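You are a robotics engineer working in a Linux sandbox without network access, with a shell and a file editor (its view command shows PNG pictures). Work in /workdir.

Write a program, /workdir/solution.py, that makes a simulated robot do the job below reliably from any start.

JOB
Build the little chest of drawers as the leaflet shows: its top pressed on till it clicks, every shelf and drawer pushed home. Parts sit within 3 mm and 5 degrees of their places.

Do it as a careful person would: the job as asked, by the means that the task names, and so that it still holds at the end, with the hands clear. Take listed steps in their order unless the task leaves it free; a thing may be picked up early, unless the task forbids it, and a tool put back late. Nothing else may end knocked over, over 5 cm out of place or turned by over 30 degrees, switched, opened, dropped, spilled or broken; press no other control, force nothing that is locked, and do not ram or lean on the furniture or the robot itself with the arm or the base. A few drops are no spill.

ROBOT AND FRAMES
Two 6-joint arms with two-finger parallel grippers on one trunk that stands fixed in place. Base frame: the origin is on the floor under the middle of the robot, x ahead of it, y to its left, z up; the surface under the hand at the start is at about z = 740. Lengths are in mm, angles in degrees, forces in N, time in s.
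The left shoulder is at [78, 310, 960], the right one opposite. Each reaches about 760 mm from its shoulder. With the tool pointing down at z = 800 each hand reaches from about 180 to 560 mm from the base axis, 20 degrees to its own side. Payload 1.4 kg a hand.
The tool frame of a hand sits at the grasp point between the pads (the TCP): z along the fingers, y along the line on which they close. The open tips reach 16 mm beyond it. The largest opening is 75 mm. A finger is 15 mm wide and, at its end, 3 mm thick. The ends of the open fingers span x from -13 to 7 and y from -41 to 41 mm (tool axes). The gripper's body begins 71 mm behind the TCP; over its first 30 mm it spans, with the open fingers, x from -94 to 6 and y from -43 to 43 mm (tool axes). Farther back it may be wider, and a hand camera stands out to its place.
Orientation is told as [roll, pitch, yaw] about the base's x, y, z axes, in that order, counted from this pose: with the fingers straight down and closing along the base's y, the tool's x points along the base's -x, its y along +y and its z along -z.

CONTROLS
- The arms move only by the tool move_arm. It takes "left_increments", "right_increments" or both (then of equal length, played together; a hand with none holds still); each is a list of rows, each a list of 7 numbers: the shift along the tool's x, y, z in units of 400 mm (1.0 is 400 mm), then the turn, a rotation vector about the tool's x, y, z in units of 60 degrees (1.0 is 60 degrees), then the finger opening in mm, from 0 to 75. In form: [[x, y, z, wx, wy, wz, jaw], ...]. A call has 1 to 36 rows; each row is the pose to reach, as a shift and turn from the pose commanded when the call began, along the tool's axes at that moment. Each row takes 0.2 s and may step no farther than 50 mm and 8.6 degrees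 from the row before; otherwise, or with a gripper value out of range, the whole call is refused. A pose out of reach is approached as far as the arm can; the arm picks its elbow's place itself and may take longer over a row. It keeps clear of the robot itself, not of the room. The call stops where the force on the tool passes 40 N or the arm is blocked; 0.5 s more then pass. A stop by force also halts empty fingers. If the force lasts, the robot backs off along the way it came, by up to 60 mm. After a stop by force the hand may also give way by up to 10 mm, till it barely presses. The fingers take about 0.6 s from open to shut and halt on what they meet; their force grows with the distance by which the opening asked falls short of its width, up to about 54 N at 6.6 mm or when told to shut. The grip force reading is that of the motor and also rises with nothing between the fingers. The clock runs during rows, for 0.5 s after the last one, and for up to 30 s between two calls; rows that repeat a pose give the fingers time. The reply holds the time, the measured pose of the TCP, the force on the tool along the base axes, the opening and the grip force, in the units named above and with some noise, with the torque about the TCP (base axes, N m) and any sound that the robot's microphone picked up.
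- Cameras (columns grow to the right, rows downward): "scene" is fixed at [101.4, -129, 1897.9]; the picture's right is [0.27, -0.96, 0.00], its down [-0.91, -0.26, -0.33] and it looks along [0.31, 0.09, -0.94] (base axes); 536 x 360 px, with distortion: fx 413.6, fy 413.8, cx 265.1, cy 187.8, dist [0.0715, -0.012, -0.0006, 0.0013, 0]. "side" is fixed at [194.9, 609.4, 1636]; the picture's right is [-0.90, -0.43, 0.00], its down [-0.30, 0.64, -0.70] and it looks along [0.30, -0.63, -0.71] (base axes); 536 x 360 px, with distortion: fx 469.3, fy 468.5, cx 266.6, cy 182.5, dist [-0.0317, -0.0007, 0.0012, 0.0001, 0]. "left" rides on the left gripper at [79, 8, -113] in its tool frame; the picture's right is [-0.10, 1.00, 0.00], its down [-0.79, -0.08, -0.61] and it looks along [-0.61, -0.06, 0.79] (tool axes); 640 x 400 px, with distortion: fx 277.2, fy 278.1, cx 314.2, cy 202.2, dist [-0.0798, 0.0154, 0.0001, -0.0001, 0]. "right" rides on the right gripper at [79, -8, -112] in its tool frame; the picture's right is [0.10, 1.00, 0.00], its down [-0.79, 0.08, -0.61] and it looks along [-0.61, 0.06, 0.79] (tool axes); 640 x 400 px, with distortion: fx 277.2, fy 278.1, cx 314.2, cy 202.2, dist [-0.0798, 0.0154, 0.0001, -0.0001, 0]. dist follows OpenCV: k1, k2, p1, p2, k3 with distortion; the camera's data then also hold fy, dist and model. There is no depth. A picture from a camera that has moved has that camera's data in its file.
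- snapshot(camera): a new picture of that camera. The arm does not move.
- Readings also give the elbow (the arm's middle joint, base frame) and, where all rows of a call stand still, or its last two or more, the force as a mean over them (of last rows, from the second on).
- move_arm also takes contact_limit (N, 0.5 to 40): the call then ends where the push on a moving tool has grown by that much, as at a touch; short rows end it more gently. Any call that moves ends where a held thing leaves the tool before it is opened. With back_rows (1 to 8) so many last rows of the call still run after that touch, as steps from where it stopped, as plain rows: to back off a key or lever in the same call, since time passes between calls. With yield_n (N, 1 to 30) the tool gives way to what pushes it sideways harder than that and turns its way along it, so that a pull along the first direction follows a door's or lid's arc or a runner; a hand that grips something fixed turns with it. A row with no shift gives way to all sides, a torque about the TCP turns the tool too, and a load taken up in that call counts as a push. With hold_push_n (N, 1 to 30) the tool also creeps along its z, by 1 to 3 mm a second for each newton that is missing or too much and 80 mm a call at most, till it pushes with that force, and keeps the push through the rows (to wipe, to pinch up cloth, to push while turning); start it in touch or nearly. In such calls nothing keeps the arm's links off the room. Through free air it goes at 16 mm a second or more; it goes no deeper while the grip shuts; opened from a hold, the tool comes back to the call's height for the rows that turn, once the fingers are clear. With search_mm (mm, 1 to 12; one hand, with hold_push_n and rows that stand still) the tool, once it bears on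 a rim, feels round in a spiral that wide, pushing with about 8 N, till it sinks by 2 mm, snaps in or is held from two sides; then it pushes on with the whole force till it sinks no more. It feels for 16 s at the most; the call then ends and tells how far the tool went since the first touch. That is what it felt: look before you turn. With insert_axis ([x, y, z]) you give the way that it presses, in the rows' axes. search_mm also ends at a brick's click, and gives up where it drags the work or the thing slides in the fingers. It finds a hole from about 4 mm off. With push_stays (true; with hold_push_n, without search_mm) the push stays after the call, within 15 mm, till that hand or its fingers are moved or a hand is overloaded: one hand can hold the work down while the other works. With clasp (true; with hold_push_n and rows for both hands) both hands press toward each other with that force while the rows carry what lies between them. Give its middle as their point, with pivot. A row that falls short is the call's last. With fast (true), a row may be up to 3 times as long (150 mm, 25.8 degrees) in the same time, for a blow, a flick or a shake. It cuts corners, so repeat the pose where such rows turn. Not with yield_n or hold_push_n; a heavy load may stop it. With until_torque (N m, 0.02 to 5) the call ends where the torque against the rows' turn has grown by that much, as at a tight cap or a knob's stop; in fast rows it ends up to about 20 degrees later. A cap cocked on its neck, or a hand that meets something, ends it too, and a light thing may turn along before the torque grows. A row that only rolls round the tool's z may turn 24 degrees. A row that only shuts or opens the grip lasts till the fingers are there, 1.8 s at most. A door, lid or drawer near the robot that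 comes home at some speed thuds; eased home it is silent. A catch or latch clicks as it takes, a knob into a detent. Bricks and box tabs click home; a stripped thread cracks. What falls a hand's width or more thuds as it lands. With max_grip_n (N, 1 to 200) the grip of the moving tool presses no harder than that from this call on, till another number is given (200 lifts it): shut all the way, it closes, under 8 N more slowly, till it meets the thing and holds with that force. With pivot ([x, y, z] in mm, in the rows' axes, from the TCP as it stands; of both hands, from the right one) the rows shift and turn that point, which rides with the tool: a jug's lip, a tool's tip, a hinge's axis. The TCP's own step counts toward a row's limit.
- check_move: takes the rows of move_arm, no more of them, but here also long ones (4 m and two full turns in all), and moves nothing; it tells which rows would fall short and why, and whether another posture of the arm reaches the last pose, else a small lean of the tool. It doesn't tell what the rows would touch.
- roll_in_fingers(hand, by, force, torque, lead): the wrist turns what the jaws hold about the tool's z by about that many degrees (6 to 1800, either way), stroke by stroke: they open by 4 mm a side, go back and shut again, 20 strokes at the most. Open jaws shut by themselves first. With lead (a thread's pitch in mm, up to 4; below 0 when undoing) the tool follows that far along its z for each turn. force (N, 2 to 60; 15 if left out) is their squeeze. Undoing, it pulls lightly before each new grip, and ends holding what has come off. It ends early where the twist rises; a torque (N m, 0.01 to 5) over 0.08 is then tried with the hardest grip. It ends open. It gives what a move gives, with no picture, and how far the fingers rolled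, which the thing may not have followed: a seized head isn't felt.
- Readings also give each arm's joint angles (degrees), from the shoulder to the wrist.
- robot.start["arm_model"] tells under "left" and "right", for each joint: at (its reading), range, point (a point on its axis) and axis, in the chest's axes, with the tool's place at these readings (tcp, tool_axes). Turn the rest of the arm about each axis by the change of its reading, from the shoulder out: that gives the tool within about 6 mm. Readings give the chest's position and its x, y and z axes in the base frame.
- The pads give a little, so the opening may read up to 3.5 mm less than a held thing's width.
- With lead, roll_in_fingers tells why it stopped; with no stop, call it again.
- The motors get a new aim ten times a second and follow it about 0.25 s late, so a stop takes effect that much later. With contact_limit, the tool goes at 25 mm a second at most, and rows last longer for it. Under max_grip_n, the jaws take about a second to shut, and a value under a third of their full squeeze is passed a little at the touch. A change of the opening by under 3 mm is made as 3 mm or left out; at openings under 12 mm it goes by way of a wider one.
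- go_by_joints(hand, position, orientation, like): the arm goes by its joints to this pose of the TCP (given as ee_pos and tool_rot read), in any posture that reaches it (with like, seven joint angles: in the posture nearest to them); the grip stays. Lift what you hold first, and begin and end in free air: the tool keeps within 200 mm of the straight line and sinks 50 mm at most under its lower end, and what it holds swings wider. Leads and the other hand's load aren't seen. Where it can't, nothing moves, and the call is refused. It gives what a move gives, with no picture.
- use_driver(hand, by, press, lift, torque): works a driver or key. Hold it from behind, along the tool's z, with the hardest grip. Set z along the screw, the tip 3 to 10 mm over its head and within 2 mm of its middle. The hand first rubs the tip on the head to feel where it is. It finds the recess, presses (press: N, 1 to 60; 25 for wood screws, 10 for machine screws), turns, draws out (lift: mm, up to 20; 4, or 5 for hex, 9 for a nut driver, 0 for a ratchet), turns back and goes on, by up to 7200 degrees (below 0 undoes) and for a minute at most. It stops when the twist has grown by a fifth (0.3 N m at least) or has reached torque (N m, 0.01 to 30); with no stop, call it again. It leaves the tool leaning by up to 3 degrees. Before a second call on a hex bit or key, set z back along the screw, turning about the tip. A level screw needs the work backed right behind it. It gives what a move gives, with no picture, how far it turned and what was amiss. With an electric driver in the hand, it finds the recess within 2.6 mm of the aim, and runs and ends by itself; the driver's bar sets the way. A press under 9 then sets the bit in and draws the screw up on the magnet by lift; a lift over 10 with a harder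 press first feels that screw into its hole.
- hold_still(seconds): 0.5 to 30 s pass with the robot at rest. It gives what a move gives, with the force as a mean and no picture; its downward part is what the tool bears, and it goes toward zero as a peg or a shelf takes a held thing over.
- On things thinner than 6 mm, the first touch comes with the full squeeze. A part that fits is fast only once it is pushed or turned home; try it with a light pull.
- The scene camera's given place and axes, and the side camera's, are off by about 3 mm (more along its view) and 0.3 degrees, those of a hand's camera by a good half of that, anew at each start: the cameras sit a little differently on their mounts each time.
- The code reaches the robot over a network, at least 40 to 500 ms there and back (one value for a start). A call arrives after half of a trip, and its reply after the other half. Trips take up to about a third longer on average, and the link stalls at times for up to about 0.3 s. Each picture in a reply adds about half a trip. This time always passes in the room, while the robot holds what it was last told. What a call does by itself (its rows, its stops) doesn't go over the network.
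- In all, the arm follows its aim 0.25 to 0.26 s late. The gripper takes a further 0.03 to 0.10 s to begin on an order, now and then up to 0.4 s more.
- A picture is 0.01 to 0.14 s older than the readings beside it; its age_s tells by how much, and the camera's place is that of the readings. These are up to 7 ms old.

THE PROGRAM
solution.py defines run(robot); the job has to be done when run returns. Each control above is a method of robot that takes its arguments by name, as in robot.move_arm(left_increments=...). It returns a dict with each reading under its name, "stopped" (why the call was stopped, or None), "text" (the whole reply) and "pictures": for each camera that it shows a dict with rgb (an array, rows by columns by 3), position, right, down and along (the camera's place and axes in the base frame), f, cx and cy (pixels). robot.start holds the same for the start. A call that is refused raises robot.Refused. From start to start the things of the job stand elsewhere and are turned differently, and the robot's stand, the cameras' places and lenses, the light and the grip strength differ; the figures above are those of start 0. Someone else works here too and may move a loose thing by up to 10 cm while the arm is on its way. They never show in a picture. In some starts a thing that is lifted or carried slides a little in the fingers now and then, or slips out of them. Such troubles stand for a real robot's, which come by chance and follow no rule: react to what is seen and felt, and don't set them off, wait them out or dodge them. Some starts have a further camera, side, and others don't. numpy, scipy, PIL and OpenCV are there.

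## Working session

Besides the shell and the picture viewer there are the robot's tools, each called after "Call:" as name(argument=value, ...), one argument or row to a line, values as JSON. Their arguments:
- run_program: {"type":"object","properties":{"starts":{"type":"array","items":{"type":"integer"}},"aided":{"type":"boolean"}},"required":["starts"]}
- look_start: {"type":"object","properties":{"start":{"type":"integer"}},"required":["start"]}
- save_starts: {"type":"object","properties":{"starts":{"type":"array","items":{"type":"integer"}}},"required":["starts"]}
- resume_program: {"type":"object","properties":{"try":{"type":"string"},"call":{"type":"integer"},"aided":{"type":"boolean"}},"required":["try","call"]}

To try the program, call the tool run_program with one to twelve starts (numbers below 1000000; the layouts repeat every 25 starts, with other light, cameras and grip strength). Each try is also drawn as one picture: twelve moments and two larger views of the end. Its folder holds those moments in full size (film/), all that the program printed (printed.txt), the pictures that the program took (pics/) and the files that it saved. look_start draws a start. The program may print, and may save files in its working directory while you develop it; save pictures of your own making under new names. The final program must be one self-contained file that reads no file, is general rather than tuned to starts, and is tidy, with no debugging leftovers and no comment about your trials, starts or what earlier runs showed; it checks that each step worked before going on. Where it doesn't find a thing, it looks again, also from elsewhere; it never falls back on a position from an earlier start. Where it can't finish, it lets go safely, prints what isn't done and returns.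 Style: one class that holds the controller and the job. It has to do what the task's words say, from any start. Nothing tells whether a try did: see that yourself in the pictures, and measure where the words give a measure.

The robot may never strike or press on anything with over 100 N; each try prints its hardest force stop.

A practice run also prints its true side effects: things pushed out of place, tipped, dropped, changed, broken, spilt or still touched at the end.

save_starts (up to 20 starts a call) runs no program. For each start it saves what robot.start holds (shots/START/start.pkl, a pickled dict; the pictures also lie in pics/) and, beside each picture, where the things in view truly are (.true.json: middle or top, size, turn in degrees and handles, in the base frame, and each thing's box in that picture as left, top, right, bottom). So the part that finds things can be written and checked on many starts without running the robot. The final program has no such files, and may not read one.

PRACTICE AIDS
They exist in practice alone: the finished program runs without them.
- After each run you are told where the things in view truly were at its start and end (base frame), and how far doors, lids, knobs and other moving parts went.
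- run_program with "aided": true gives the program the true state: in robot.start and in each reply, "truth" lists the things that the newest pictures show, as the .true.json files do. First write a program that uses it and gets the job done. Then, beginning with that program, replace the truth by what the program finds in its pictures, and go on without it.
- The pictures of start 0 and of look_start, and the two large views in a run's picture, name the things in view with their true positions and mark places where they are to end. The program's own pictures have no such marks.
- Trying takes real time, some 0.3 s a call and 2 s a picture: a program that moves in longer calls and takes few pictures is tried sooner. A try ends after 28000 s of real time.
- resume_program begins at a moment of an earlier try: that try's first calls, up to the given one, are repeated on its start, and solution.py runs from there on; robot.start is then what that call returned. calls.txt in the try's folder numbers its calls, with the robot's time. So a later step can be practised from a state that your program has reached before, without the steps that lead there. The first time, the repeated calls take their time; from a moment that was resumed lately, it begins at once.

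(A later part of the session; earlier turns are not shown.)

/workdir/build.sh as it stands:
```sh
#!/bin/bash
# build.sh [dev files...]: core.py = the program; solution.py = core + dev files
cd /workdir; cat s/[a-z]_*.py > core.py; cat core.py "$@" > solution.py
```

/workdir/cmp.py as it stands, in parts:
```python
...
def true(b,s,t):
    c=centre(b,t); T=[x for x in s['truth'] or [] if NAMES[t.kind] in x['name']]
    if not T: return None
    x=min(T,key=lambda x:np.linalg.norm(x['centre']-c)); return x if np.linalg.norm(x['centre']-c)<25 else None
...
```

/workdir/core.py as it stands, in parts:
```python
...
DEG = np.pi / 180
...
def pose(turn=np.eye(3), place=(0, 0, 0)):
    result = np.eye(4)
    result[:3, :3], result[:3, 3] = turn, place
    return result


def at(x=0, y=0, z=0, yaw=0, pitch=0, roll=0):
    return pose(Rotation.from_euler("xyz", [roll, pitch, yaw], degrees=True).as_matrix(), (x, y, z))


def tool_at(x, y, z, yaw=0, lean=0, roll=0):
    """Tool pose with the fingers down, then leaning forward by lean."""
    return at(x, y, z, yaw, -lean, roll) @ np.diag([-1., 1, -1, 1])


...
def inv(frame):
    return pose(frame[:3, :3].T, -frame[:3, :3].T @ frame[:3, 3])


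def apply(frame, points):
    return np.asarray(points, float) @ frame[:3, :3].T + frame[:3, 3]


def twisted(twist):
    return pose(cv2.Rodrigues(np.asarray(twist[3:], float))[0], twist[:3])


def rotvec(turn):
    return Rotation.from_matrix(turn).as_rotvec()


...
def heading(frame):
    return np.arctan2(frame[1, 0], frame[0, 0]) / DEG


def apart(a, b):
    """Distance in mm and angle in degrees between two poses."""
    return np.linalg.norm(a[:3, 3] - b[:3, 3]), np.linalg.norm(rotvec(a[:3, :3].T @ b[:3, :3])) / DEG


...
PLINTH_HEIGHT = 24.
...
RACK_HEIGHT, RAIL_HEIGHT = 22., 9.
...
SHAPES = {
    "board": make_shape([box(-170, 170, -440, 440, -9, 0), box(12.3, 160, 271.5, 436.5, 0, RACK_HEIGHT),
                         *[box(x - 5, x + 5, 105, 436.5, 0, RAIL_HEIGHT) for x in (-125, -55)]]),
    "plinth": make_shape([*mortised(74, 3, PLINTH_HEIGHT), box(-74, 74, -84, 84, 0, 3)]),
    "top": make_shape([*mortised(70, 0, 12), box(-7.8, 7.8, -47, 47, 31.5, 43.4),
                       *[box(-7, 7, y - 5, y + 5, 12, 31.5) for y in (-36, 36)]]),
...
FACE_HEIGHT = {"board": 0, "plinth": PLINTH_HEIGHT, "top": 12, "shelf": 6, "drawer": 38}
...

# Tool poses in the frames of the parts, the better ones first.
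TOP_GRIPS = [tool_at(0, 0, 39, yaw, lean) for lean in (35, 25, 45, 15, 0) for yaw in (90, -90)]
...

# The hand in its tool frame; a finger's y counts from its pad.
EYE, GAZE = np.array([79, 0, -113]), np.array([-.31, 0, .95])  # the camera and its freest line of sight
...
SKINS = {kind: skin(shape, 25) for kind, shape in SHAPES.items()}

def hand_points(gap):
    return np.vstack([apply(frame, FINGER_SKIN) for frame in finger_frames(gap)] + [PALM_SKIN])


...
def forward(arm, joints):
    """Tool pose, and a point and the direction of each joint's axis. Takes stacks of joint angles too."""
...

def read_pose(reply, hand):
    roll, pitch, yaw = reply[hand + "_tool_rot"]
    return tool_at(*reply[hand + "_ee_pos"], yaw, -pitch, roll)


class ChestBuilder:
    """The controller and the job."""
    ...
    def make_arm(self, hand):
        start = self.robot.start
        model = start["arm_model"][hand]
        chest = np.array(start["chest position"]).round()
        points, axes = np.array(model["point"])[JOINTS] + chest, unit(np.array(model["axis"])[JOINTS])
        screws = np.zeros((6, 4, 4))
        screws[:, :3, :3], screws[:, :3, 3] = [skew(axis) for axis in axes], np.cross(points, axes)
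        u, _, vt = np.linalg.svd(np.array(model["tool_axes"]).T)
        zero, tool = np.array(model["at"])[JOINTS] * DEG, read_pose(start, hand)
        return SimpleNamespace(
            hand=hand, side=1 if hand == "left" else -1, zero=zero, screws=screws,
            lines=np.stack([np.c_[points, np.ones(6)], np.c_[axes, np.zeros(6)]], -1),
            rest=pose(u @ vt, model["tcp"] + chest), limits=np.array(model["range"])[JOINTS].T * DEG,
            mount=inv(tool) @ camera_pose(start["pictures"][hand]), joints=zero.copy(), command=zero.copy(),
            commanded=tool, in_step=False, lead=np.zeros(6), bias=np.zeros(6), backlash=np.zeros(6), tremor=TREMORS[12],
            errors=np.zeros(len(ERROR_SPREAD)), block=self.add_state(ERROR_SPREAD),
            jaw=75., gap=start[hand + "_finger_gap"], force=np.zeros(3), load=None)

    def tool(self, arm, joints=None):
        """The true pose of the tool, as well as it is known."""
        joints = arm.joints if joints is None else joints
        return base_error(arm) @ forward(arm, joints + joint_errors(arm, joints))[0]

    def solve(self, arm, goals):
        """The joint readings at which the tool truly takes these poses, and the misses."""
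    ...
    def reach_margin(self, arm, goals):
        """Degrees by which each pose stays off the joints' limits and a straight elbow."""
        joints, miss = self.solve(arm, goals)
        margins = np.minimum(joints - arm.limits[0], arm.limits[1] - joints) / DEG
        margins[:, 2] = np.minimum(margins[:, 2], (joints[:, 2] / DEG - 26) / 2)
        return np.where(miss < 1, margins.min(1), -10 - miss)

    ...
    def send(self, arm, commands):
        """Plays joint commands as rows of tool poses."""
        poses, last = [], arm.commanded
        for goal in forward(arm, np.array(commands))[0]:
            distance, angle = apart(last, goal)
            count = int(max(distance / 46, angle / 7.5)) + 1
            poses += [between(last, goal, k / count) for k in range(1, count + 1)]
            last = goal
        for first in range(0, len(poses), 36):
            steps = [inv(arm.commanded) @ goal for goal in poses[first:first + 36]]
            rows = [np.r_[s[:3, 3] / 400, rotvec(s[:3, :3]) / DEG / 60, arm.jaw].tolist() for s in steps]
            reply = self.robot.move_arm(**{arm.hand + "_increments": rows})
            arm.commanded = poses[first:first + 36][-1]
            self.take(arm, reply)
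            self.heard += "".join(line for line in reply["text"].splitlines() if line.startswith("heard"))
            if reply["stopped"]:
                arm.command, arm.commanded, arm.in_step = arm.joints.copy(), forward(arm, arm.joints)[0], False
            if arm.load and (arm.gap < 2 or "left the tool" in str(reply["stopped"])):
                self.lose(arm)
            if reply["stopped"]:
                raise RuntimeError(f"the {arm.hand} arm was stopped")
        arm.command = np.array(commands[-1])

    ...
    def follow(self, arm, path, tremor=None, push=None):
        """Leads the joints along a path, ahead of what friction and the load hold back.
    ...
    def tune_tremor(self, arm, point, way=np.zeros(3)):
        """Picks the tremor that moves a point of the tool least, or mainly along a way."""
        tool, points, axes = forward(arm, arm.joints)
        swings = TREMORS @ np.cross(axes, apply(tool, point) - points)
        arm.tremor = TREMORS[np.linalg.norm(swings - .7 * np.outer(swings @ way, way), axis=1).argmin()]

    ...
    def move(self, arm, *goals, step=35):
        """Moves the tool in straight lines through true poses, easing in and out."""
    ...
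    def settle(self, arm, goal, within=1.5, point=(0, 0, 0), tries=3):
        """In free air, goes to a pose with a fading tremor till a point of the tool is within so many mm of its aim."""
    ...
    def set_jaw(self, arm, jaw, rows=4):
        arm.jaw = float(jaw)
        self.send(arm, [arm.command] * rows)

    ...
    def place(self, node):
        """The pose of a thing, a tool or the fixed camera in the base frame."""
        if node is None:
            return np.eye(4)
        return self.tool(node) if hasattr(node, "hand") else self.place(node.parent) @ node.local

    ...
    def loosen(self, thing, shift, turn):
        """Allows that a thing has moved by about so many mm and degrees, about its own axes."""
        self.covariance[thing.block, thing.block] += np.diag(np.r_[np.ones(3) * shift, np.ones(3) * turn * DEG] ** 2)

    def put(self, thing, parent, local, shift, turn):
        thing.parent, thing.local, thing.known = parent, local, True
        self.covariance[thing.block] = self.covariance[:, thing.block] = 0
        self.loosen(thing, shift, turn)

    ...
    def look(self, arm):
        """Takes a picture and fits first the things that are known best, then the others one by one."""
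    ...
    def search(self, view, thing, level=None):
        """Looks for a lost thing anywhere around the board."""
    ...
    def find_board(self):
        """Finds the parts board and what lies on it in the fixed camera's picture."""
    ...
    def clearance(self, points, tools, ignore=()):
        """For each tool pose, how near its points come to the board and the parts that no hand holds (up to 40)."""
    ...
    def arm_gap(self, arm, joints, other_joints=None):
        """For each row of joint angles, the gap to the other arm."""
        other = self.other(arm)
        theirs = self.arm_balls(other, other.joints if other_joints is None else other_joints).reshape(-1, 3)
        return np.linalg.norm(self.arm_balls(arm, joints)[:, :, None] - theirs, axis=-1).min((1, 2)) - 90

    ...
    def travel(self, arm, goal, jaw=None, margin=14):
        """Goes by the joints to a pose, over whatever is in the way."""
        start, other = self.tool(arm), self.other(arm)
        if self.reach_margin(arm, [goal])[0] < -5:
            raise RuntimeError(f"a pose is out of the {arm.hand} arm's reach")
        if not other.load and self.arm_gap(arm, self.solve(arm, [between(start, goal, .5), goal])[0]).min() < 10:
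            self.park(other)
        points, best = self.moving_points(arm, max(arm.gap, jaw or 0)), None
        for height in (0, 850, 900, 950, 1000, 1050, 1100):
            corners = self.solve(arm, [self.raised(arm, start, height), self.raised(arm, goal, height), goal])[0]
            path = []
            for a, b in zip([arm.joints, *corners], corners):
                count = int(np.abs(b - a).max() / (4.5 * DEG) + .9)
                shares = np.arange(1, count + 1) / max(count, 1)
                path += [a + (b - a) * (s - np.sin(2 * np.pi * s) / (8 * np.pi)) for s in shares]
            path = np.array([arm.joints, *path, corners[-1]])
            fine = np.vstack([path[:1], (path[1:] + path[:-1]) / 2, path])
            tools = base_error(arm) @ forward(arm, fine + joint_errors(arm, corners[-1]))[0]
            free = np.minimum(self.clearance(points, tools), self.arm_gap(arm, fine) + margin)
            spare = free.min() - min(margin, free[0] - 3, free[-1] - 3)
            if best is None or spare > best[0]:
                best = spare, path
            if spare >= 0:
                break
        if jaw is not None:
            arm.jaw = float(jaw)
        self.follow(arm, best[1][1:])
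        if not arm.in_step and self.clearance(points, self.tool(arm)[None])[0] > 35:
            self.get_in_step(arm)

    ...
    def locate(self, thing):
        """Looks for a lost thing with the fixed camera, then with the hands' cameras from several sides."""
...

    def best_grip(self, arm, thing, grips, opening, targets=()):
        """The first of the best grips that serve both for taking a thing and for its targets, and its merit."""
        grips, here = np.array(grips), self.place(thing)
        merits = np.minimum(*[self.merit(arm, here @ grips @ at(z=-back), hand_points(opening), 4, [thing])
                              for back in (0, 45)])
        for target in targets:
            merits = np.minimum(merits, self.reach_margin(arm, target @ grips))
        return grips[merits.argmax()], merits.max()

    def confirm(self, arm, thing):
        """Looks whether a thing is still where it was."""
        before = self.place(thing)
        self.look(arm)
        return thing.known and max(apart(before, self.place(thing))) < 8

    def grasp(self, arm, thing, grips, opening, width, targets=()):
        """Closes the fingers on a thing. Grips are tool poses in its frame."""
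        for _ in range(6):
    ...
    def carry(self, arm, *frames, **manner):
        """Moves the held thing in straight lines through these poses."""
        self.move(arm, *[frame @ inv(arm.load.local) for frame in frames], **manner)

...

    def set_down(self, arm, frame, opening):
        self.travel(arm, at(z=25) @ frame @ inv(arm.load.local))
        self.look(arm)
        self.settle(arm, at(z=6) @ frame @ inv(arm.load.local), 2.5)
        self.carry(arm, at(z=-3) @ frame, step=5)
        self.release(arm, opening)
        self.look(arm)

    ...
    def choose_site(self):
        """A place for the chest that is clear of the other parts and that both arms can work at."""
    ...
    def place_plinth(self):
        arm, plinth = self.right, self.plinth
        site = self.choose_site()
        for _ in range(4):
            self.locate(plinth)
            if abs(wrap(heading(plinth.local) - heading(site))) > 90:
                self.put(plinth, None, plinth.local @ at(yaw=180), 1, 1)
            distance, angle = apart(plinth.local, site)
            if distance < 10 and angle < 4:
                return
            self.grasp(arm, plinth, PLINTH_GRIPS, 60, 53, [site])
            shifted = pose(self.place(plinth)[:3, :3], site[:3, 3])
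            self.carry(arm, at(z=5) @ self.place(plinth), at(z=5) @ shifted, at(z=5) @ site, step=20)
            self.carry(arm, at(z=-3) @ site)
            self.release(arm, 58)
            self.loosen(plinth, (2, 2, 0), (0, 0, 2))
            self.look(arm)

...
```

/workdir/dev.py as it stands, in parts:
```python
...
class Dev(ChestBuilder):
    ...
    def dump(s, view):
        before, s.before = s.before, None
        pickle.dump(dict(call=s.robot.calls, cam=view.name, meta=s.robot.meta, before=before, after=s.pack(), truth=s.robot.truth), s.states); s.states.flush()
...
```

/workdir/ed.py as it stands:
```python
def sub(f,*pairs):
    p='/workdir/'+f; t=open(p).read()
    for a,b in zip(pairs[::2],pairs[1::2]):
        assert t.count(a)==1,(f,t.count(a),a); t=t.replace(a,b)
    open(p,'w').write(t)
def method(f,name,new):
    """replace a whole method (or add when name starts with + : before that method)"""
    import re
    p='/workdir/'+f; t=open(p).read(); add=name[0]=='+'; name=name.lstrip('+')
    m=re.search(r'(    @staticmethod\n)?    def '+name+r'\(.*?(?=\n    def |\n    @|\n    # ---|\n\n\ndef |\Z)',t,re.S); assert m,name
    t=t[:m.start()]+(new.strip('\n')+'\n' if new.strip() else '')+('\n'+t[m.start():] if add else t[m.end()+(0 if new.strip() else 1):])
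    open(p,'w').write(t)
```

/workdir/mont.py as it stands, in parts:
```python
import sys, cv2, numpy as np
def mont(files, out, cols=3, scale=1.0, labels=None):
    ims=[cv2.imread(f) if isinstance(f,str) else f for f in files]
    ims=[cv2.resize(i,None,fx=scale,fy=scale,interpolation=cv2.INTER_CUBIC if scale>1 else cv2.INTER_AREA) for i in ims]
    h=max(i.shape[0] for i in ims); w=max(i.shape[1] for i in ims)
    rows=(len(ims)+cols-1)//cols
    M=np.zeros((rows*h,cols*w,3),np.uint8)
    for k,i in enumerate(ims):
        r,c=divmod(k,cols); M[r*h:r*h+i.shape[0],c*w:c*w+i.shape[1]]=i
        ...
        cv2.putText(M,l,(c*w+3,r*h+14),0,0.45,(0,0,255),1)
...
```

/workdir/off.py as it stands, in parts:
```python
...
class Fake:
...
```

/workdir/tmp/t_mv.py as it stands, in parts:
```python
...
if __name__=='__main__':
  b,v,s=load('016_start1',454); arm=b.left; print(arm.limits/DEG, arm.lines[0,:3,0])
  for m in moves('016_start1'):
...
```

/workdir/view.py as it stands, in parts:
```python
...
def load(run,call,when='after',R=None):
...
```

```bash
cd /workdir && cat > tmp/t_b.py <<'E'
from view import *
import re
B=pickle.load(open('runs/017_start0/body.pkl','rb'))
b,v,s=load('016_start1',454); arm=b.left; arm.errors[:]=0; arm.backlash[:]=0
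for y,z,yaw,lean,t in B:
    m=re.search(r'\(row (\d+): ([^;]*);',t)
    if m and 'body' in m[2]:
        x=440-10*(int(m[1])-1)+5; T=tool_at(x,y,z,yaw,lean); q,miss=b.solve(arm,[T]); _,P,A=forward(arm,q[0])
        print(y,z,yaw,lean,'x',x,'q',(q[0]/DEG).round().astype(int),'cam',apply(T,EYE).round().astype(int),'wrist',P[4].round().astype(int))
import collections
print(collections.Counter(re.sub(r'[\d.]+','#',(re.search(r'\(row (\d+): ([^;]*);',t) or [0,0,'ok'])[2]) for *_,t in B))
E
python tmp/t_b.py | awk 'NR%2==1 || /Counter/' | cut -c1-400
```

```text
0 770 0 0 x 165 q [ 64  31 117  32  90  64] cam [ 86   0 883] wrist [226 -36 936]
0 770 0 35 x 315 q [ 57  32 119   9 119  51] cam [185   0 817] wrist [276 -31 946]
0 770 -45 20 x 255 q [ 58  28 122  10  94  12] cam [175  80 849] wrist [264 -21 955]
0 770 -45 50 x 275 q [ 58  26 149 -44 100   8] cam [178  97 782] wrist [219  48 941]
0 770 -90 45 x 225 q [ 52  22 147 -27  64 -29] cam [225 136 794] wrist [244  62 943]
0 820 0 20 x 185 q [ 70  19 120  34 109  69] cam [ 72   0 899] wrist [183 -37 996]
0 820 0 50 x 325 q [ 61  24 125   2 132  49] cam [188   0 832] wrist [242 -30 980]
0 820 -45 35 x 255 q [ 59  12 135  -2  98  12] cam [163  92 867] wrist [ 230   14 1004]
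0 820 -90 20 x 215 q [ 61  17 123  22  81 -27] cam [215 113 899] wrist [ 233  -18 1003]
0 900 0 20 x 125 q [ 81   9 113  55 110  80] cam [ 12   0 979] wrist [ 116  -39 1074]
0 900 0 50 x 145 q [ 93  12 116  55 140  94] cam [  8   0 912] wrist [  44  -40 1038]
0 1000 0 35 x 135 q [ 87   6  95  77 125  86] cam [   5    0 1047] wrist [  78  -40 1163]
100 770 0 0 x 165 q [ 53  17 140  23  90  53] cam [ 86 100 883] wrist [233  68 936]
100 770 0 35 x 315 q [ 46  20 141  -6 114  40] cam [185 100 817] wrist [280  74 949]
100 770 -45 20 x 255 q [ 46  15 142   2  90   1] cam [175 180 849] wrist [270  84 955]
100 770 -45 50 x 275 q [ 42  20 167 -57  88  -2] cam [178 197 782] wrist [224 153 941]
100 770 -90 45 x 225 q [ 35  12 161 -22  54 -46] cam [225 236 794] wrist [253 167 938]
100 820 0 0 x 165 q [ 53   8 136  37  90  53] cam [ 86 100 933] wrist [233  68 986]
100 820 0 35 x 305 q [ 47   8 139   7 115  41] cam [175 100 867] wrist [270  74 998]
100 820 -45 20 x 215 q [ 53   0 144  16  93   7] cam [135 180 899] wrist [ 226   81 1005]
100 820 -45 50 x 275 q [ 42  -3 165 -32  88  -2] cam [178 197 832] wrist [224 153 991]
100 820 -90 45 x 225 q [ 35  -5 157  -2  54 -46] cam [225 236 844] wrist [253 167 988]
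100 900 0 50 x 125 q [100  -6 136  62 139 105] cam [-12 100 912] wrist [  19   62 1033]
100 1000 0 50 x 125 q [100 -12 117  86 139 105] cam [ -12  100 1012] wrist [  19   62 1133]
200 770 0 20 x 295 q [ 25  12 147   3  98  23] cam [182 200 849] wrist [314 184 954]
200 770 0 50 x 315 q [ 33  17 169 -51 114  22] cam [178 200 782] wrist [239 185 939]
200 770 -45 35 x 265 q [ 20   2 167 -22  76 -21] cam [173 292 817] wrist [254 231 953]
200 770 -90 45 x 225 q [  5   7 162   6  45 -83] cam [225 336 794] wrist [264 283 922]
200 820 0 0 x 165 q [ 34  -7 151  36  90  34] cam [ 86 200 933] wrist [242 178 986]
200 820 0 35 x 305 q [ 28  -6 154   0 106  24] cam [175 200 867] wrist [ 275  184 1002]
200 820 -45 20 x 215 q [ 32 -17 158  20  86 -12] cam [135 280 899] wrist [ 236  191 1005]
200 820 -45 50 x 275 q [ 12 -18 173 -21  65 -23] cam [178 297 832] wrist [232 264 989]
200 820 -90 45 x 225 q [  5  -8 157  26  45 -83] cam [225 336 844] wrist [264 283 972]
200 900 0 0 x 125 q [ 43 -27 143  63  90  43] cam [  46  200 1013] wrist [ 198  173 1066]
200 900 0 35 x 155 q [ 70 -44 151  59 123  67] cam [ 25 200 947] wrist [ 108  164 1070]
200 900 -45 20 x 215 q [ 32 -28 143  45  86 -12] cam [135 280 979] wrist [ 236  191 1085]
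200 900 -45 50 x 215 q [ 19 -63 164  32  71 -17] cam [118 297 912] wrist [ 170  261 1070]
200 900 -90 45 x 145 q [  9 -48 155  64  46 -77] cam [145 336 924] wrist [ 184  280 1055]
300 770 0 0 x 205 q [  0   7 154  19  90   0] cam [126 300 883] wrist [289 300 936]
300 770 0 35 x 315 q [  0   7 163 -25  90   0] cam [185 300 817] wrist [288 300 954]
300 770 -45 35 x 265 q [-14   1 165  -5  60 -54] cam [173 392 817] wrist [259 351 945]
300 770 -90 20 x 225 q [ -5   1 158  22  70 -96] cam [225 413 849] wrist [264 319 940]
300 820 0 0 x 225 q [  0  -1 145  36  90   0] cam [146 300 933] wrist [309 300 986]
300 820 0 35 x 305 q [  0 -13 161  -3  90   0] cam [175 300 867] wrist [ 278  300 1004]
300 820 -45 20 x 215 q [ -4 -23 160  29  75 -48] cam [135 380 899] wrist [ 242  314 1000]
300 820 -45 50 x 275 q [-26 -12 164   6  44 -62] cam [178 397 832] wrist [238 386 975]
300 820 60 20 x 225 q [  5 -17 157  32 108  64] cam [169 202 899] wrist [256 283 997]
300 900 0 20 x 255 q [  0 -25 142  43  90   0] cam [142 300 979] wrist [ 277  300 1085]
300 900 0 50 x 275 q [  0 -53 164  19  90   0] cam [138 300 912] wrist [ 201  300 1071]
300 900 -45 35 x 195 q [-24 -45 152  60  58 -65] cam [103 392 947] wrist [ 188  358 1071]
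300 900 -90 20 x 195 q [ -7 -29 143  68  70 -97] cam [195 413 979] wrist [ 234  320 1070]
300 1000 0 50 x 255 q [  0 -56 141  45  90   0] cam [ 118  300 1012] wrist [ 181  300 1171]
400 770 0 20 x 295 q [-24  12 147   3  82 -23] cam [182 400 849] wrist [314 415 954]
400 770 0 50 x 315 q [-33  17 169 -51  66 -22] cam [178 400 782] wrist [239 415 939]
400 770 -45 35 x 235 q [-47  10 153  19  55 -92] cam [143 492 817] wrist [220 471 931]
400 770 60 20 x 245 q [-26   4 157   3 101  32] cam [189 302 849] wrist [271 403 953]
400 820 0 20 x 185 q [-42 -22 160  27  77 -41] cam [ 72 400 899] wrist [ 198  426 1002]
400 820 0 50 x 315 q [-33  -6 166 -25  66 -22] cam [178 400 832] wrist [239 415 989]
400 820 -45 35 x 225 q [-49  -4 149  37  55 -95] cam [133 492 867] wrist [209 472 980]
400 820 60 20 x 225 q [-29 -14 155  21 100  30] cam [169 302 899] wrist [ 250  405 1003]
400 900 0 20 x 145 q [-55 -39 147  59  74 -54] cam [ 32 400 979] wrist [ 152  432 1079]
400 900 0 50 x 145 q [ -98  -35  153   71   41 -102] cam [  8 400 912] wrist [  40  439 1034]
400 900 60 20 x 195 q [-34 -31 145  48  99  24] cam [139 302 979] wrist [ 218  408 1084]
Counter({"the arm would meet the robot's body": 125, 'joint # at its end (# is at the shoulder)': 46, 'ok': 28, 'joint #, # at its end (# is at the shoulder)': 1})
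```

```bash
cd /workdir && cat t_site.py; ls shots | head -30 | tr '\n' ' '
```

```text
from off import *
b=ChestBuilder(Fake(pickle.load(open('shots/0/start.pkl','rb'))))
print(tool_at(0,0,0,0,0)@at(pitch=-15), tool_at(0,0,0,0,15))
def keys(C):
    L=[C@tool_at(-46,y,24+70+dz,0,50) for y in(-66,66) for dz in(0,40)]
    L2=[C@tool_at(-72,y,24+z,0,60) for y in(-33,33) for z in(43,90)]+[C@tool_at(x,y,24+z,0,35) for y in(-33,33) for z in(28,120) for x in(-105,-190)]
    R=[C@tool_at(61,-35,24+131+10+122,90,55)]; R2=[C@tool_at(0,-10,24+131+25+37,90,45)]
    return [b.reach_margin(a,P).min() for a,P in((b.left,L),(b.left,L2),(b.right,R),(b.right,R2))]
for bx,by in((465,-200),(465,-50),(415,-50)):
  for v in (150,100,50,0):
    print(bx,by,v,[ (th,np.round(keys(at(bx+88,by+v,749,th))).astype(int).tolist()) for th in(-20,-30,-45,-55)])
0 1 10 11 12 13 14 15 16 17 18 19 2 20 21 22 23 24 3 4 5 6 7 8 9 
```

```bash
cd /workdir && python - <<'E'
from ed import *
import re
p='s/a_geometry.py'; t=open(p).read()
a=t.index('# Tool poses in the frames of the parts'); z=t.index('# The hand in its tool frame')
t=t[:a]+'''
def grips(opening, width, tools):
    """Tool poses in a part's frame, the better ones first, with the jaws' opening and the width that they shut on."""
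    return [SimpleNamespace(tool=tool, opening=opening, width=width) for tool in tools]


TOP_GRIPS = grips(40, 16, [tool_at(0, 0, 39, yaw, lean) for lean in (15, 25, 35, 45, 0) for yaw in (90, -90)])
PLINTH_GRIPS = grips(60, 53, [tool_at(0, y, PLINTH_HEIGHT + 3, yaw, lean)
                              for lean in (10, 0, 20) for y in (-33, 33) for yaw in (0, 180)])
UPRIGHT_GRIPS = grips(34, 12, [tool_at(-46, 0, 70, 0, lean) for lean in (50, 45, 55)])
BACK_GRIPS = grips(30, 6, [tool_at(0, 52, 65, -90, lean) for lean in (55, 50, 60)])
BACK_SECOND_GRIPS = grips(40, 6, [tool_at(0, -35, 122, 90, lean) for lean in (55, 50, 60)])
FRONT_GRIPS = {"shelf": grips(74, 60, [tool_at(-53, 0, 10, 0, lean) for lean in (32, 26, 20)]),
               "drawer": grips(72, 52, [tool_at(-47, 0, 28, 0, lean) for lean in (42, 35, 28)])}
MOVING_GRIPS = {
    "shelf": grips(74, 60, [tool_at(x, 0, 14, yaw, lean) for lean in (5, 20) for x in (-10, 0) for yaw in (0, 180)]),
    "drawer": [*grips(72, 52, [at(yaw=yaw) @ tool_at(x, 0, 31, 0, lean)
                               for x in (0, -30, 30) for lean in (10, 25, 40, -5) for yaw in (0, 180)]),
               *grips(28, 3.5, [tool_at(x, y, 35, yaw, lean)
                                for x in (0, -25, 25) for y in (-24.2, 24.2) for lean in (10, 25) for yaw in (0, 180)]),
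               *grips(30, 4, [tool_at(55.2, 0, 36, yaw, lean) for lean in (10, 25, 40) for yaw in (90, -90)])],
}
# Places on the board where a part lies well for its front grip.
STAGES = {"shelf": [at(25, v, RACK_HEIGHT) for v in (312, 356, 398)],
          "drawer": [at(u, v, RAIL_HEIGHT, yaw) for u, yaw in ((-90, -35), (-80, -45), (-85, -20)) for v in range(160, 380, 35)]}
WORK_POSES = {
    "left": [*[tool_at(-46, y, z, 0, 50) for y in (-66, 66) for z in (94, 134)],
             *[tool_at(x, y, z, 0, 55) for x in (-72, -170) for y in (-33, 33) for z in (45, 136)],
             *[tool_at(x, y, z, 0, 35) for x in (-105, -190) for y in (-33, 33) for z in (52, 144)]],
    "right": [tool_at(61, -35, 287, 90, 55), tool_at(0, 0, 217, 90, 45)],
}

'''+t[z:]
open(p,'w').write(t)
sub('s/c_arms.py',
'''def read_pose(reply, hand):''','''def body_gap(arm, joints):
    """For each row of joint angles, how far the hand's camera stays off the robot's stand and the arm's shoulder."""
    eye = (forward(arm, joints)[0] @ pose(place=EYE))[:, :3, 3]
    return np.minimum(np.maximum(eye[:, 0] - 185, eye[:, 2] - 895),
                      np.maximum(np.linalg.norm(eye[:, :2] - arm.lines[0, :2, 0], axis=1) - 105, eye[:, 2] - 1060))


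def read_pose(reply, hand):''',
'''        return np.where(miss < 1, margins.min(1), -10 - miss)''',
'''        return np.where(miss < 1, np.minimum(margins.min(1), body_gap(arm, joints) / 2), -10 - miss)''',
'''stays off the joints' limits and a straight elbow''','''stays off the joints' limits, a straight elbow and the robot's body''',
'''            if reply["stopped"]:
                arm.command, arm.commanded''','''            halted = reply["stopped"] or "out of reach" in reply["text"]
            if halted:
                arm.command, arm.commanded''',
'''            if reply["stopped"]:
                raise''','''            if halted:
                raise''')
sub('s/e_paths.py','''free = np.minimum(self.clearance(points, tools), self.arm_gap(arm, fine) + margin)''',
'''free = np.minimum(self.clearance(points, tools), np.minimum(self.arm_gap(arm, fine), body_gap(arm, fine)) + margin)''')
f='s/f_hands.py'
method(f,'best_grip','''
    def grip_merits(self, arm, thing, choices, frame, targets=()):
        """How well each grip serves for taking a thing at a pose and for bringing it to its targets."""
        tools, merits = np.array([grip.tool for grip in choices]), np.full(len(choices), 15.)
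        for opening in {grip.opening for grip in choices}:
            these = np.array([grip.opening == opening for grip in choices])
            for way in (0, 45):
                merits[these] = np.minimum(merits[these], self.merit(arm, backed_off(thing, frame @ tools[these], way),
                                                                     hand_points(opening), 4, [thing]))
        for target in targets:
            merits = np.minimum(merits, self.reach_margin(arm, target @ tools))
        return merits
''')
method(f,'grasp','''
    def grasp(self, arm, thing, choices, targets=()):
        """Closes the fingers on a thing, with the first of the grips that serves well enough."""
        if arm.load is thing:
            return
        self.locate(thing)
        merits = self.grip_merits(arm, thing, choices, self.place(thing), targets)
        if merits.max() < 0:
            raise RuntimeError(f"the {arm.hand} hand cannot get at the {thing.kind}")
        grip = choices[np.minimum(merits, 8).argmax()]
        self.travel(arm, backed_off(thing, self.place(thing) @ grip.tool, 60), grip.opening)
        self.confirm(arm, thing)
        self.tune_tremor(arm, (0, 0, 0))
        self.settle(arm, backed_off(thing, self.place(thing) @ grip.tool, 32), 2.5, tries=1)
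        self.confirm(arm, thing)
        self.settle(arm, self.place(thing) @ grip.tool, 1.8, tries=2)
        self.set_jaw(arm, 0, 6)
        if abs(arm.gap + 1 - grip.width) > 3.5 or arm.gap < 1.2:
            self.set_jaw(arm, grip.opening)
            self.loosen(thing, (3, 3, .5), (.5, .5, 3))
            self.move(arm, backed_off(thing, self.tool(arm), 60))
            raise RuntimeError(f"the fingers missed the {thing.kind}")
        error = inv(grip.tool) @ inv(self.place(thing)) @ self.tool(arm)
        squared = twisted(np.r_[error[:3, 3], rotvec(error[:3, :3])] * (1, 0, 1, 0, 1, 0))
        self.put(thing, arm, inv(grip.tool @ squared), 1.2, 1)
        arm.load, arm.opening = thing, grip.opening
''')
method(f,'attach','')
method(f,'confirm','''
    def confirm(self, arm, thing):
        """Looks whether a thing is still where it was."""
        before = self.place(thing)
        self.look(arm)
        if not thing.known or max(apart(before, self.place(thing))) > 15:
            raise RuntimeError(f"the {thing.kind} is not where it was")
''')
method(f,'release','''
    def release(self, arm, parent=None, opening=None):
        thing = arm.load
        arm.load, arm.lead = None, np.zeros(6)
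        self.follow(arm, [arm.joints] * 2, (0, 0))
        self.put(thing, parent, inv(self.place(parent)) @ self.place(thing), 1.5, 1.5)
        self.set_jaw(arm, opening or arm.opening)
''')
method(f,'set_down','''
    def set_down(self, arm, frame):
        thing = arm.load
        self.carry(arm, at(z=40) @ self.place(thing))
        self.travel(arm, at(z=25) @ frame @ inv(thing.local))
        self.look(arm)
        self.settle(arm, at(z=6) @ frame @ inv(thing.local), 2.5)
        self.carry(arm, at(z=-3) @ frame, step=5)
        self.release(arm)
        self.move(arm, at(z=50) @ self.tool(arm), step=20)
        self.look(arm)

    def restage(self, thing):
        """Moves a shelf or drawer to where the left hand gets at its front end."""
        kind, plans = thing.kind, []
        stages = self.board.local @ np.array(STAGES[kind])
        rooms = self.clearance(SKINS[kind], stages, [thing, self.board])
        taking = [self.grip_merits(arm, thing, MOVING_GRIPS[kind], self.place(thing)) for arm in self.arms]
        tools = np.array([grip.tool for grip in MOVING_GRIPS[kind]])
        for stage in stages[rooms > 15]:
            worth = self.grip_merits(self.left, thing, FRONT_GRIPS[kind], stage).max()
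            for arm, merits in zip(self.arms, taking):
                merit = np.minimum(merits, self.reach_margin(arm, at(z=15) @ stage @ tools)).max()
                plans.append((min(merit, worth, 10), arm, stage))
        if not plans:
            raise RuntimeError(f"there is no room to lay the {kind}")
        merit, arm, stage = max(plans, key=lambda plan: plan[0])
        self.plan = merit, arm, stage
        self.grasp(arm, thing, MOVING_GRIPS[kind], [at(z=15) @ stage])
        self.set_down(arm, stage)
''')
sub('s/a_geometry.py','''def hand_points(gap):''','''def backed_off(thing, tool, way):
    """A tool pose drawn back from a grip: upward from a thing that lies, along the fingers from one that stands."""
    return at(z=way) @ tool if thing.kind in FACE_HEIGHT else tool @ at(z=-way)


def hand_points(gap):''')
sub('s/c_arms.py','jaw=75., gap=','jaw=75., opening=75., gap=','arm.gap < 2 or','arm.gap < 1.2 or')
E
./build.sh; cat > tmp/t_plan.py <<'E'
from off import *
import core
def world(n):
    st=pickle.load(open(f'shots/{n}/start.pkl','rb')); b=ChestBuilder(Fake(st)); b.find_board()
    T={}
    for f in glob.glob(f'shots/{n}/pics/*.true.json'):
        j=json.load(open(f)); j=j if isinstance(j,list) else j['things']
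        for x in j: T[x['name'],tuple(np.round(x['centre']))]=x
    return b,list(T.values())
if __name__=='__main__':
  W={}
  for n in range(25):
    b,T=world(n); site=b.choose_site()
    miss=[t.kind for t in b.things if not t.known]
    for t in b.things: t.shape=None
    b.robot=None; W[n]=(b,T,site); print(n,b.board.local[:2,3].round(),site[:2,3].round(),round(heading(site)),miss)
  pickle.dump(W,open('tmp/worlds.pkl','wb')); print(T[-3])
E
time python tmp/t_plan.py
```

```text
0 [ 468. -145.] [ 544. -155.] -40 ['drawer']
1 [ 465. -112.] [541. -72.] -50 ['top', 'drawer', 'drawer']
2 [ 467. -197.] [555. -57.] -35 ['drawer']
3 [ 473. -100.] [ 549. -120.] -45 []
4 [ 463. -190.] [ 539. -160.] -40 ['plinth', 'drawer', 'drawer']
5 [ 461. -101.] [ 549. -131.] -40 ['shelf', 'shelf', 'shelf']
6 [473. -95.] [ 561. -106.] -50 []
7 [419. -45.] [495. -45.] -40 ['plinth', 'drawer']
8 [ 467. -189.] [ 543. -160.] -40 ['plinth', 'drawer']
9 [414. -97.] [502. -87.] -45 ['top', 'drawer']
10 [409. -50.] [497. -60.] -50 ['shelf', 'shelf']
11 [ 462. -102.] [ 538. -112.] -35 ['plinth', 'drawer']
12 [ 455. -195.] [ 531. -176.] -45 ['drawer']
13 [ 461. -196.] [ 537. -106.] -45 ['top']
14 [ 465. -199.] [ 540. -108.] -44 ['top']
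15 [ 465. -215.] [ 541. -155.] -40 ['plinth', 'shelf', 'shelf', 'shelf', 'shelf', 'drawer']
16 [ 462. -142.] [ 538. -152.] -35 ['plinth', 'drawer']
17 [ 461. -202.] [ 537. -163.] -40 []
18 [406. -43.] [482. -43.] -50 []
19 [411. -99.] [487. -89.] -45 ['plinth', 'drawer']
20 [ 471. -200.] [ 546. -159.] -45 ['plinth', 'drawer']
21 [419. -88.] [507. -99.] -35 ['shelf', 'shelf', 'shelf', 'shelf']
22 [ 465. -197.] [ 541. -156.] -40 ['drawer']
23 [ 463. -201.] [ 539. -161.] -40 ['plinth', 'drawer']
24 [ 468. -142.] [ 544. -162.] -45 ['shelf', 'drawer']
{'name': 'red screw drawer', 'centre': [383.0, -395.0, 768.0], 'size': [52.0, 130.0, 38.0], 'yaw': -90.0, 'tilt': 0, 'foot_top_z': [749.0, 787.0]}
real	4m35.393s
user	4m30.696s
sys	0m4.571s
```

```bash
cd /workdir && cat > tmp/t_plan2.py <<'E'
from off import *
W=pickle.load(open('tmp/worlds.pkl','rb'))
def world(n):
    b,T,_=W[n]; b=pickle.loads(pickle.dumps(b))
    for t in b.things: t.shape=SHAPES[t.kind]
    sh=[x for x in T if 'shelf' in x['name']]; top=max(sh,key=lambda x:x['centre'][1])['centre']
    b.board.local=at(top[0]+90,top[1]-400,749)
    for k,s in enumerate(b.shelves): b.put(s,None,b.board.local@at(-90,142+86*k,9),1,1)
    b.put(b.plinth,None,b.board.local@at(65,-10),1,1); b.top.known=False
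    D=[x for x in T if 'screw drawer' in x['name']]; U=[]
    for x in D:
        if not any(np.linalg.norm(np.subtract(x['centre'],u['centre']))<5 for u in U): U.append(x)
    assert len(U)==6,(n,len(U))
    for d in b.drawers:
        x=[u for u in U if d.colour in u['name']][0]; U.remove(x)
        b.put(d,None,at(*x['centre'][:2],749,x['yaw']+90)@at(8),1,1)
    return b
def assemble(b):
    b.put(b.plinth,None,b.choose_site(),1,1)
    for u,y in zip(b.uprights,(-66,0,66)): b.put(u,b.plinth,at(0,y,24),1,1)
    b.put(b.back,b.plinth,at(61.6,0,24),1,1); b.put(b.top,b.plinth,at(z=154.6),1,1)
class Stop(Exception): pass
if __name__=='__main__':
  for n in range(25):
    b=world(n); assemble(b); C=b.plinth.local; t0=time.time()
    wm=[min(b.reach_margin(a,C@np.array(WORK_POSES[a.hand]))) for a in b.arms]
    o='%d b%s site %s %d work %s sh'%(n,b.board.local[:2,3].astype(int),C[:2,3].astype(int),round(heading(C)),np.round(wm).astype(int))
    def grasp(arm,thing,ch,targets=()):
        m=b.grip_merits(arm,thing,ch,b.place(thing),targets); b.k=np.minimum(m,8).argmax(); raise Stop
    b.grasp=grasp
    for t in b.shelves+b.drawers:
        m=b.grip_merits(b.left,t,FRONT_GRIPS[t.kind],b.place(t)).max()
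        if m>3: o+=' D%d'%m
        else:
            try: b.restage(t)
            except Stop: o+=' %s%d/%d'%(b.plan[1].hand[0],b.plan[0],b.k)
        t.known=False
        if t is b.shelves[-1]: o+=' |'
    print(o,'%.0fs'%(time.time()-t0),flush=True)
E
time python tmp/t_plan2.py
```

```text
Traceback (most recent call last):
  File "/workdir/tmp/t_plan2.py", line 35, in <module>
    try: b.restage(t)
         ~~~~~~~~~^^^
  File "/workdir/core.py", line 1235, in restage
    raise RuntimeError(f"there is no room to lay the {kind}")
RuntimeError: there is no room to lay the shelf

real	0m0.929s
user	0m0.752s
sys	0m0.159s
```

```bash
cd /workdir && python - <<'E'
from ed import *
sub('s/a_geometry.py','tool_at(-53, 0, 10, 0, lean)','tool_at(-54, 0, 11, 0, lean)','at(25, v, RACK_HEIGHT)','at(36, v, RACK_HEIGHT)')
sub('s/f_hands.py','hand_points(opening), 4, [thing]))','hand_points(opening), 6, [thing, self.board]))','rooms > 15','rooms > 8')
E
./build.sh; time python tmp/t_plan2.py
```

```text
0 b[ 465 -150] site [541 -70] -50 work [28 27] sh D11 D11 D11 D11 | r10/0 r10/0 r10/0 r10/4 r10/0 r10/0 3s
1 b[ 465 -100] site [541 -70] -50 work [28 27] sh D11 D11 D11 D11 | r10/0 r10/0 D15 r10/0 r10/2 r10/0 2s
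2 b[ 465 -200] site [ 541 -110] -45 work [26 27] sh D11 D11 D11 D11 | r10/0 r10/0 r10/0 r10/50 r10/2 r10/0 3s
3 b[ 465 -100] site [541 -70] -50 work [28 27] sh D11 D11 D11 D11 | r10/16 r10/48 r10/48 r10/0 D15 r10/4 3s
4 b[ 465 -200] site [ 541 -110] -45 work [26 27] sh D11 D11 D11 D11 | r10/1 r10/0 l10/48 r9/52 r10/2 r10/0 3s
5 b[ 465 -100] site [541 -70] -50 work [28 27] sh D11 D11 D11 D11 | r10/0 r10/48 l10/34 r10/6 r10/0 r10/0 3s
6 b[ 465 -100] site [541 -70] -50 work [28 27] sh D11 D11 D11 D11 | r10/0 r10/0 D10 r10/48 r10/0 r10/9 2s
7 b[415 -50] site [503 -50] -50 work [28 32] sh l10/0 l10/0 l10/0 l10/0 | r10/48 r10/16 l10/48 r10/0 r10/0 r10/0 3s
8 b[ 465 -200] site [ 541 -110] -45 work [26 27] sh D11 D11 D11 D11 | r10/0 r10/0 l10/4 r10/2 r10/0 r10/0 3s
9 b[ 415 -100] site [ 491 -100] -50 work [33 36] sh l10/0 l10/0 l10/0 l10/0 | r10/48 r10/6 l10/48 r10/0 r10/0 r10/48 3s
10 b[415 -50] site [503 -50] -50 work [28 31] sh l10/0 l10/0 l10/0 l10/0 | r-22/48 r10/16 l10/49 r9/2 r10/0 r10/0 3s
11 b[ 465 -100] site [541 -70] -50 work [28 27] sh D11 D11 D11 D11 | r10/48 r10/0 l10/48 r10/0 r10/0 r10/48 3s
12 b[ 465 -200] site [ 541 -110] -45 work [26 27] sh D11 D11 D11 D11 | r10/48 r10/0 r10/0 r10/4 r10/2 r10/1 3s
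13 b[ 465 -200] site [ 541 -110] -45 work [26 27] sh D11 D11 D11 D11 | r10/0 r10/0 r10/6 r-25/47 r10/2 r10/0 3s
14 b[ 465 -200] site [ 541 -110] -45 work [26 27] sh D11 D11 D11 D11 | r10/0 l10/51 r10/0 r2/38 r10/1 r10/0 3s
15 b[ 465 -200] site [ 541 -110] -45 work [26 27] sh D11 D11 D11 D11 | r10/0 r10/0 l10/51 r10/13 r10/2 r10/48 3s
16 b[ 465 -150] site [541 -70] -50 work [28 27] sh D11 D11 D11 D11 | r10/0 r10/0 l10/2 r10/52 r10/0 r10/1 3s
17 b[ 465 -200] site [ 541 -110] -45 work [26 27] sh D11 D11 D11 D11 | r10/2 r10/0 r10/0 r10/48 r10/48 r10/0 3s
18 b[415 -50] site [503 -50] -50 work [28 32] sh l10/0 l10/0 l10/0 l10/0 | r10/22 r10/16 D15 r7/22 r10/0 r10/0 3s
19 b[ 415 -100] site [503 -80] -50 work [32 33] sh l10/0 l10/0 l10/0 l10/0 | D15 r10/0 r10/0 r10/0 r10/6 r10/0 3s
20 b[ 465 -200] site [ 541 -110] -45 work [26 27] sh D11 D11 D11 D11 | r10/0 D15 l10/40 r10/50 r10/2 r10/0 2s
21 b[ 415 -100] site [ 491 -100] -50 work [33 36] sh l10/0 l10/0 l10/0 l10/0 | r10/0 r10/6 D15 r10/0 r10/0 r10/6 3s
22 b[ 465 -200] site [ 541 -110] -45 work [26 27] sh D7 D11 D11 D11 | r10/48 l10/48 r10/0 r10/52 r10/48 r10/0 3s
23 b[ 465 -200] site [ 541 -110] -45 work [26 27] sh D10 D11 D11 D11 | r10/8 r10/0 r10/0 r10/2 r10/48 r10/1 3s
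24 b[ 465 -150] site [541 -70] -50 work [28 27] sh D11 D11 D11 D11 | r10/48 D15 r10/48 r10/2 r10/0 r10/0 2s
real	1m14.729s
user	1m14.596s
sys	0m0.124s
```

```bash
cd /workdir && python - <<'E'
from ed import *
sub('s/a_geometry.py','''          "drawer": [at(u, v, RAIL_HEIGHT, yaw) for u, yaw in ((-90, -35), (-80, -45), (-85, -20)) for v in range(160, 380, 35)]}''',
'''          "drawer": [at(u, v, RAIL_HEIGHT, yaw) for u, yaw in ((-90, -35), (-80, -45), (-90, 35), (-90, 145), (-90, 215))
                     for v in range(165, 380, 40)]}''','# Places on the board where a part lies well for its front grip.','# Places on the board where a part may be laid to be gripped anew.')
sub('s/f_hands.py','plans.append((min(merit, worth, 10), arm, stage))','plans.append((min(merit, 10) * (1 if worth > 6 else .3), arm, stage))',
'''where the left hand gets at its front end."""''','''where the left hand gets at its front end, or at least to where it can be turned."""''')
sub('tmp/t_plan2.py','''        m=b.grip_merits(b.left,t,FRONT_GRIPS[t.kind],b.place(t)).max()
        if m>3: o+=' D%d'%m
        else:
            try: b.restage(t)
            except Stop: o+=' %s%d/%d'%(b.plan[1].hand[0],b.plan[0],b.k)
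''','''        o+=' '
        for _ in range(4):
            m=b.grip_merits(b.left,t,FRONT_GRIPS[t.kind],b.place(t)).max()
            if m>4: o+='D'; break
            try: b.restage(t)
            except Stop: o+='%s%d/%d'%(b.plan[1].hand[0],b.plan[0],b.k); t.local=b.plan[2]
''','for n in range(25):','for n in map(int,sys.argv[1:]):')
E
./build.sh; time python tmp/t_plan2.py 10 13 14 18 4 7
```

```text
10 b[415 -50] site [503 -50] -50 work [28 31] sh l10/0D l10/0D l10/0D l10/0D | r3/1l10/48D r10/16D l10/49D r9/8D r10/0D r10/0D 5s
13 b[ 465 -200] site [ 541 -110] -45 work [26 27] sh D D D D | r10/0D r10/0D r10/6D r10/53D r10/2D r10/0D 4s
14 b[ 465 -200] site [ 541 -110] -45 work [26 27] sh D D D D | r10/0D l10/51D r10/0D r10/51D r10/1D r10/0D 4s
18 b[415 -50] site [503 -50] -50 work [28 32] sh l10/0D l10/0D l10/0D l10/0D | r10/22D r10/16D D r7/22D r10/0D r10/0D 4s
4 b[ 465 -200] site [ 541 -110] -45 work [26 27] sh D D D D | r10/1D r10/0D l10/48D r9/52D r10/2D r10/0D 4s
7 b[415 -50] site [503 -50] -50 work [28 32] sh l10/0D l10/0D l10/0D l10/0D | r10/48D r10/16D l10/48D r10/0D r10/0D r10/0D 4s
real	0m26.315s
user	0m26.146s
sys	0m0.156s
```

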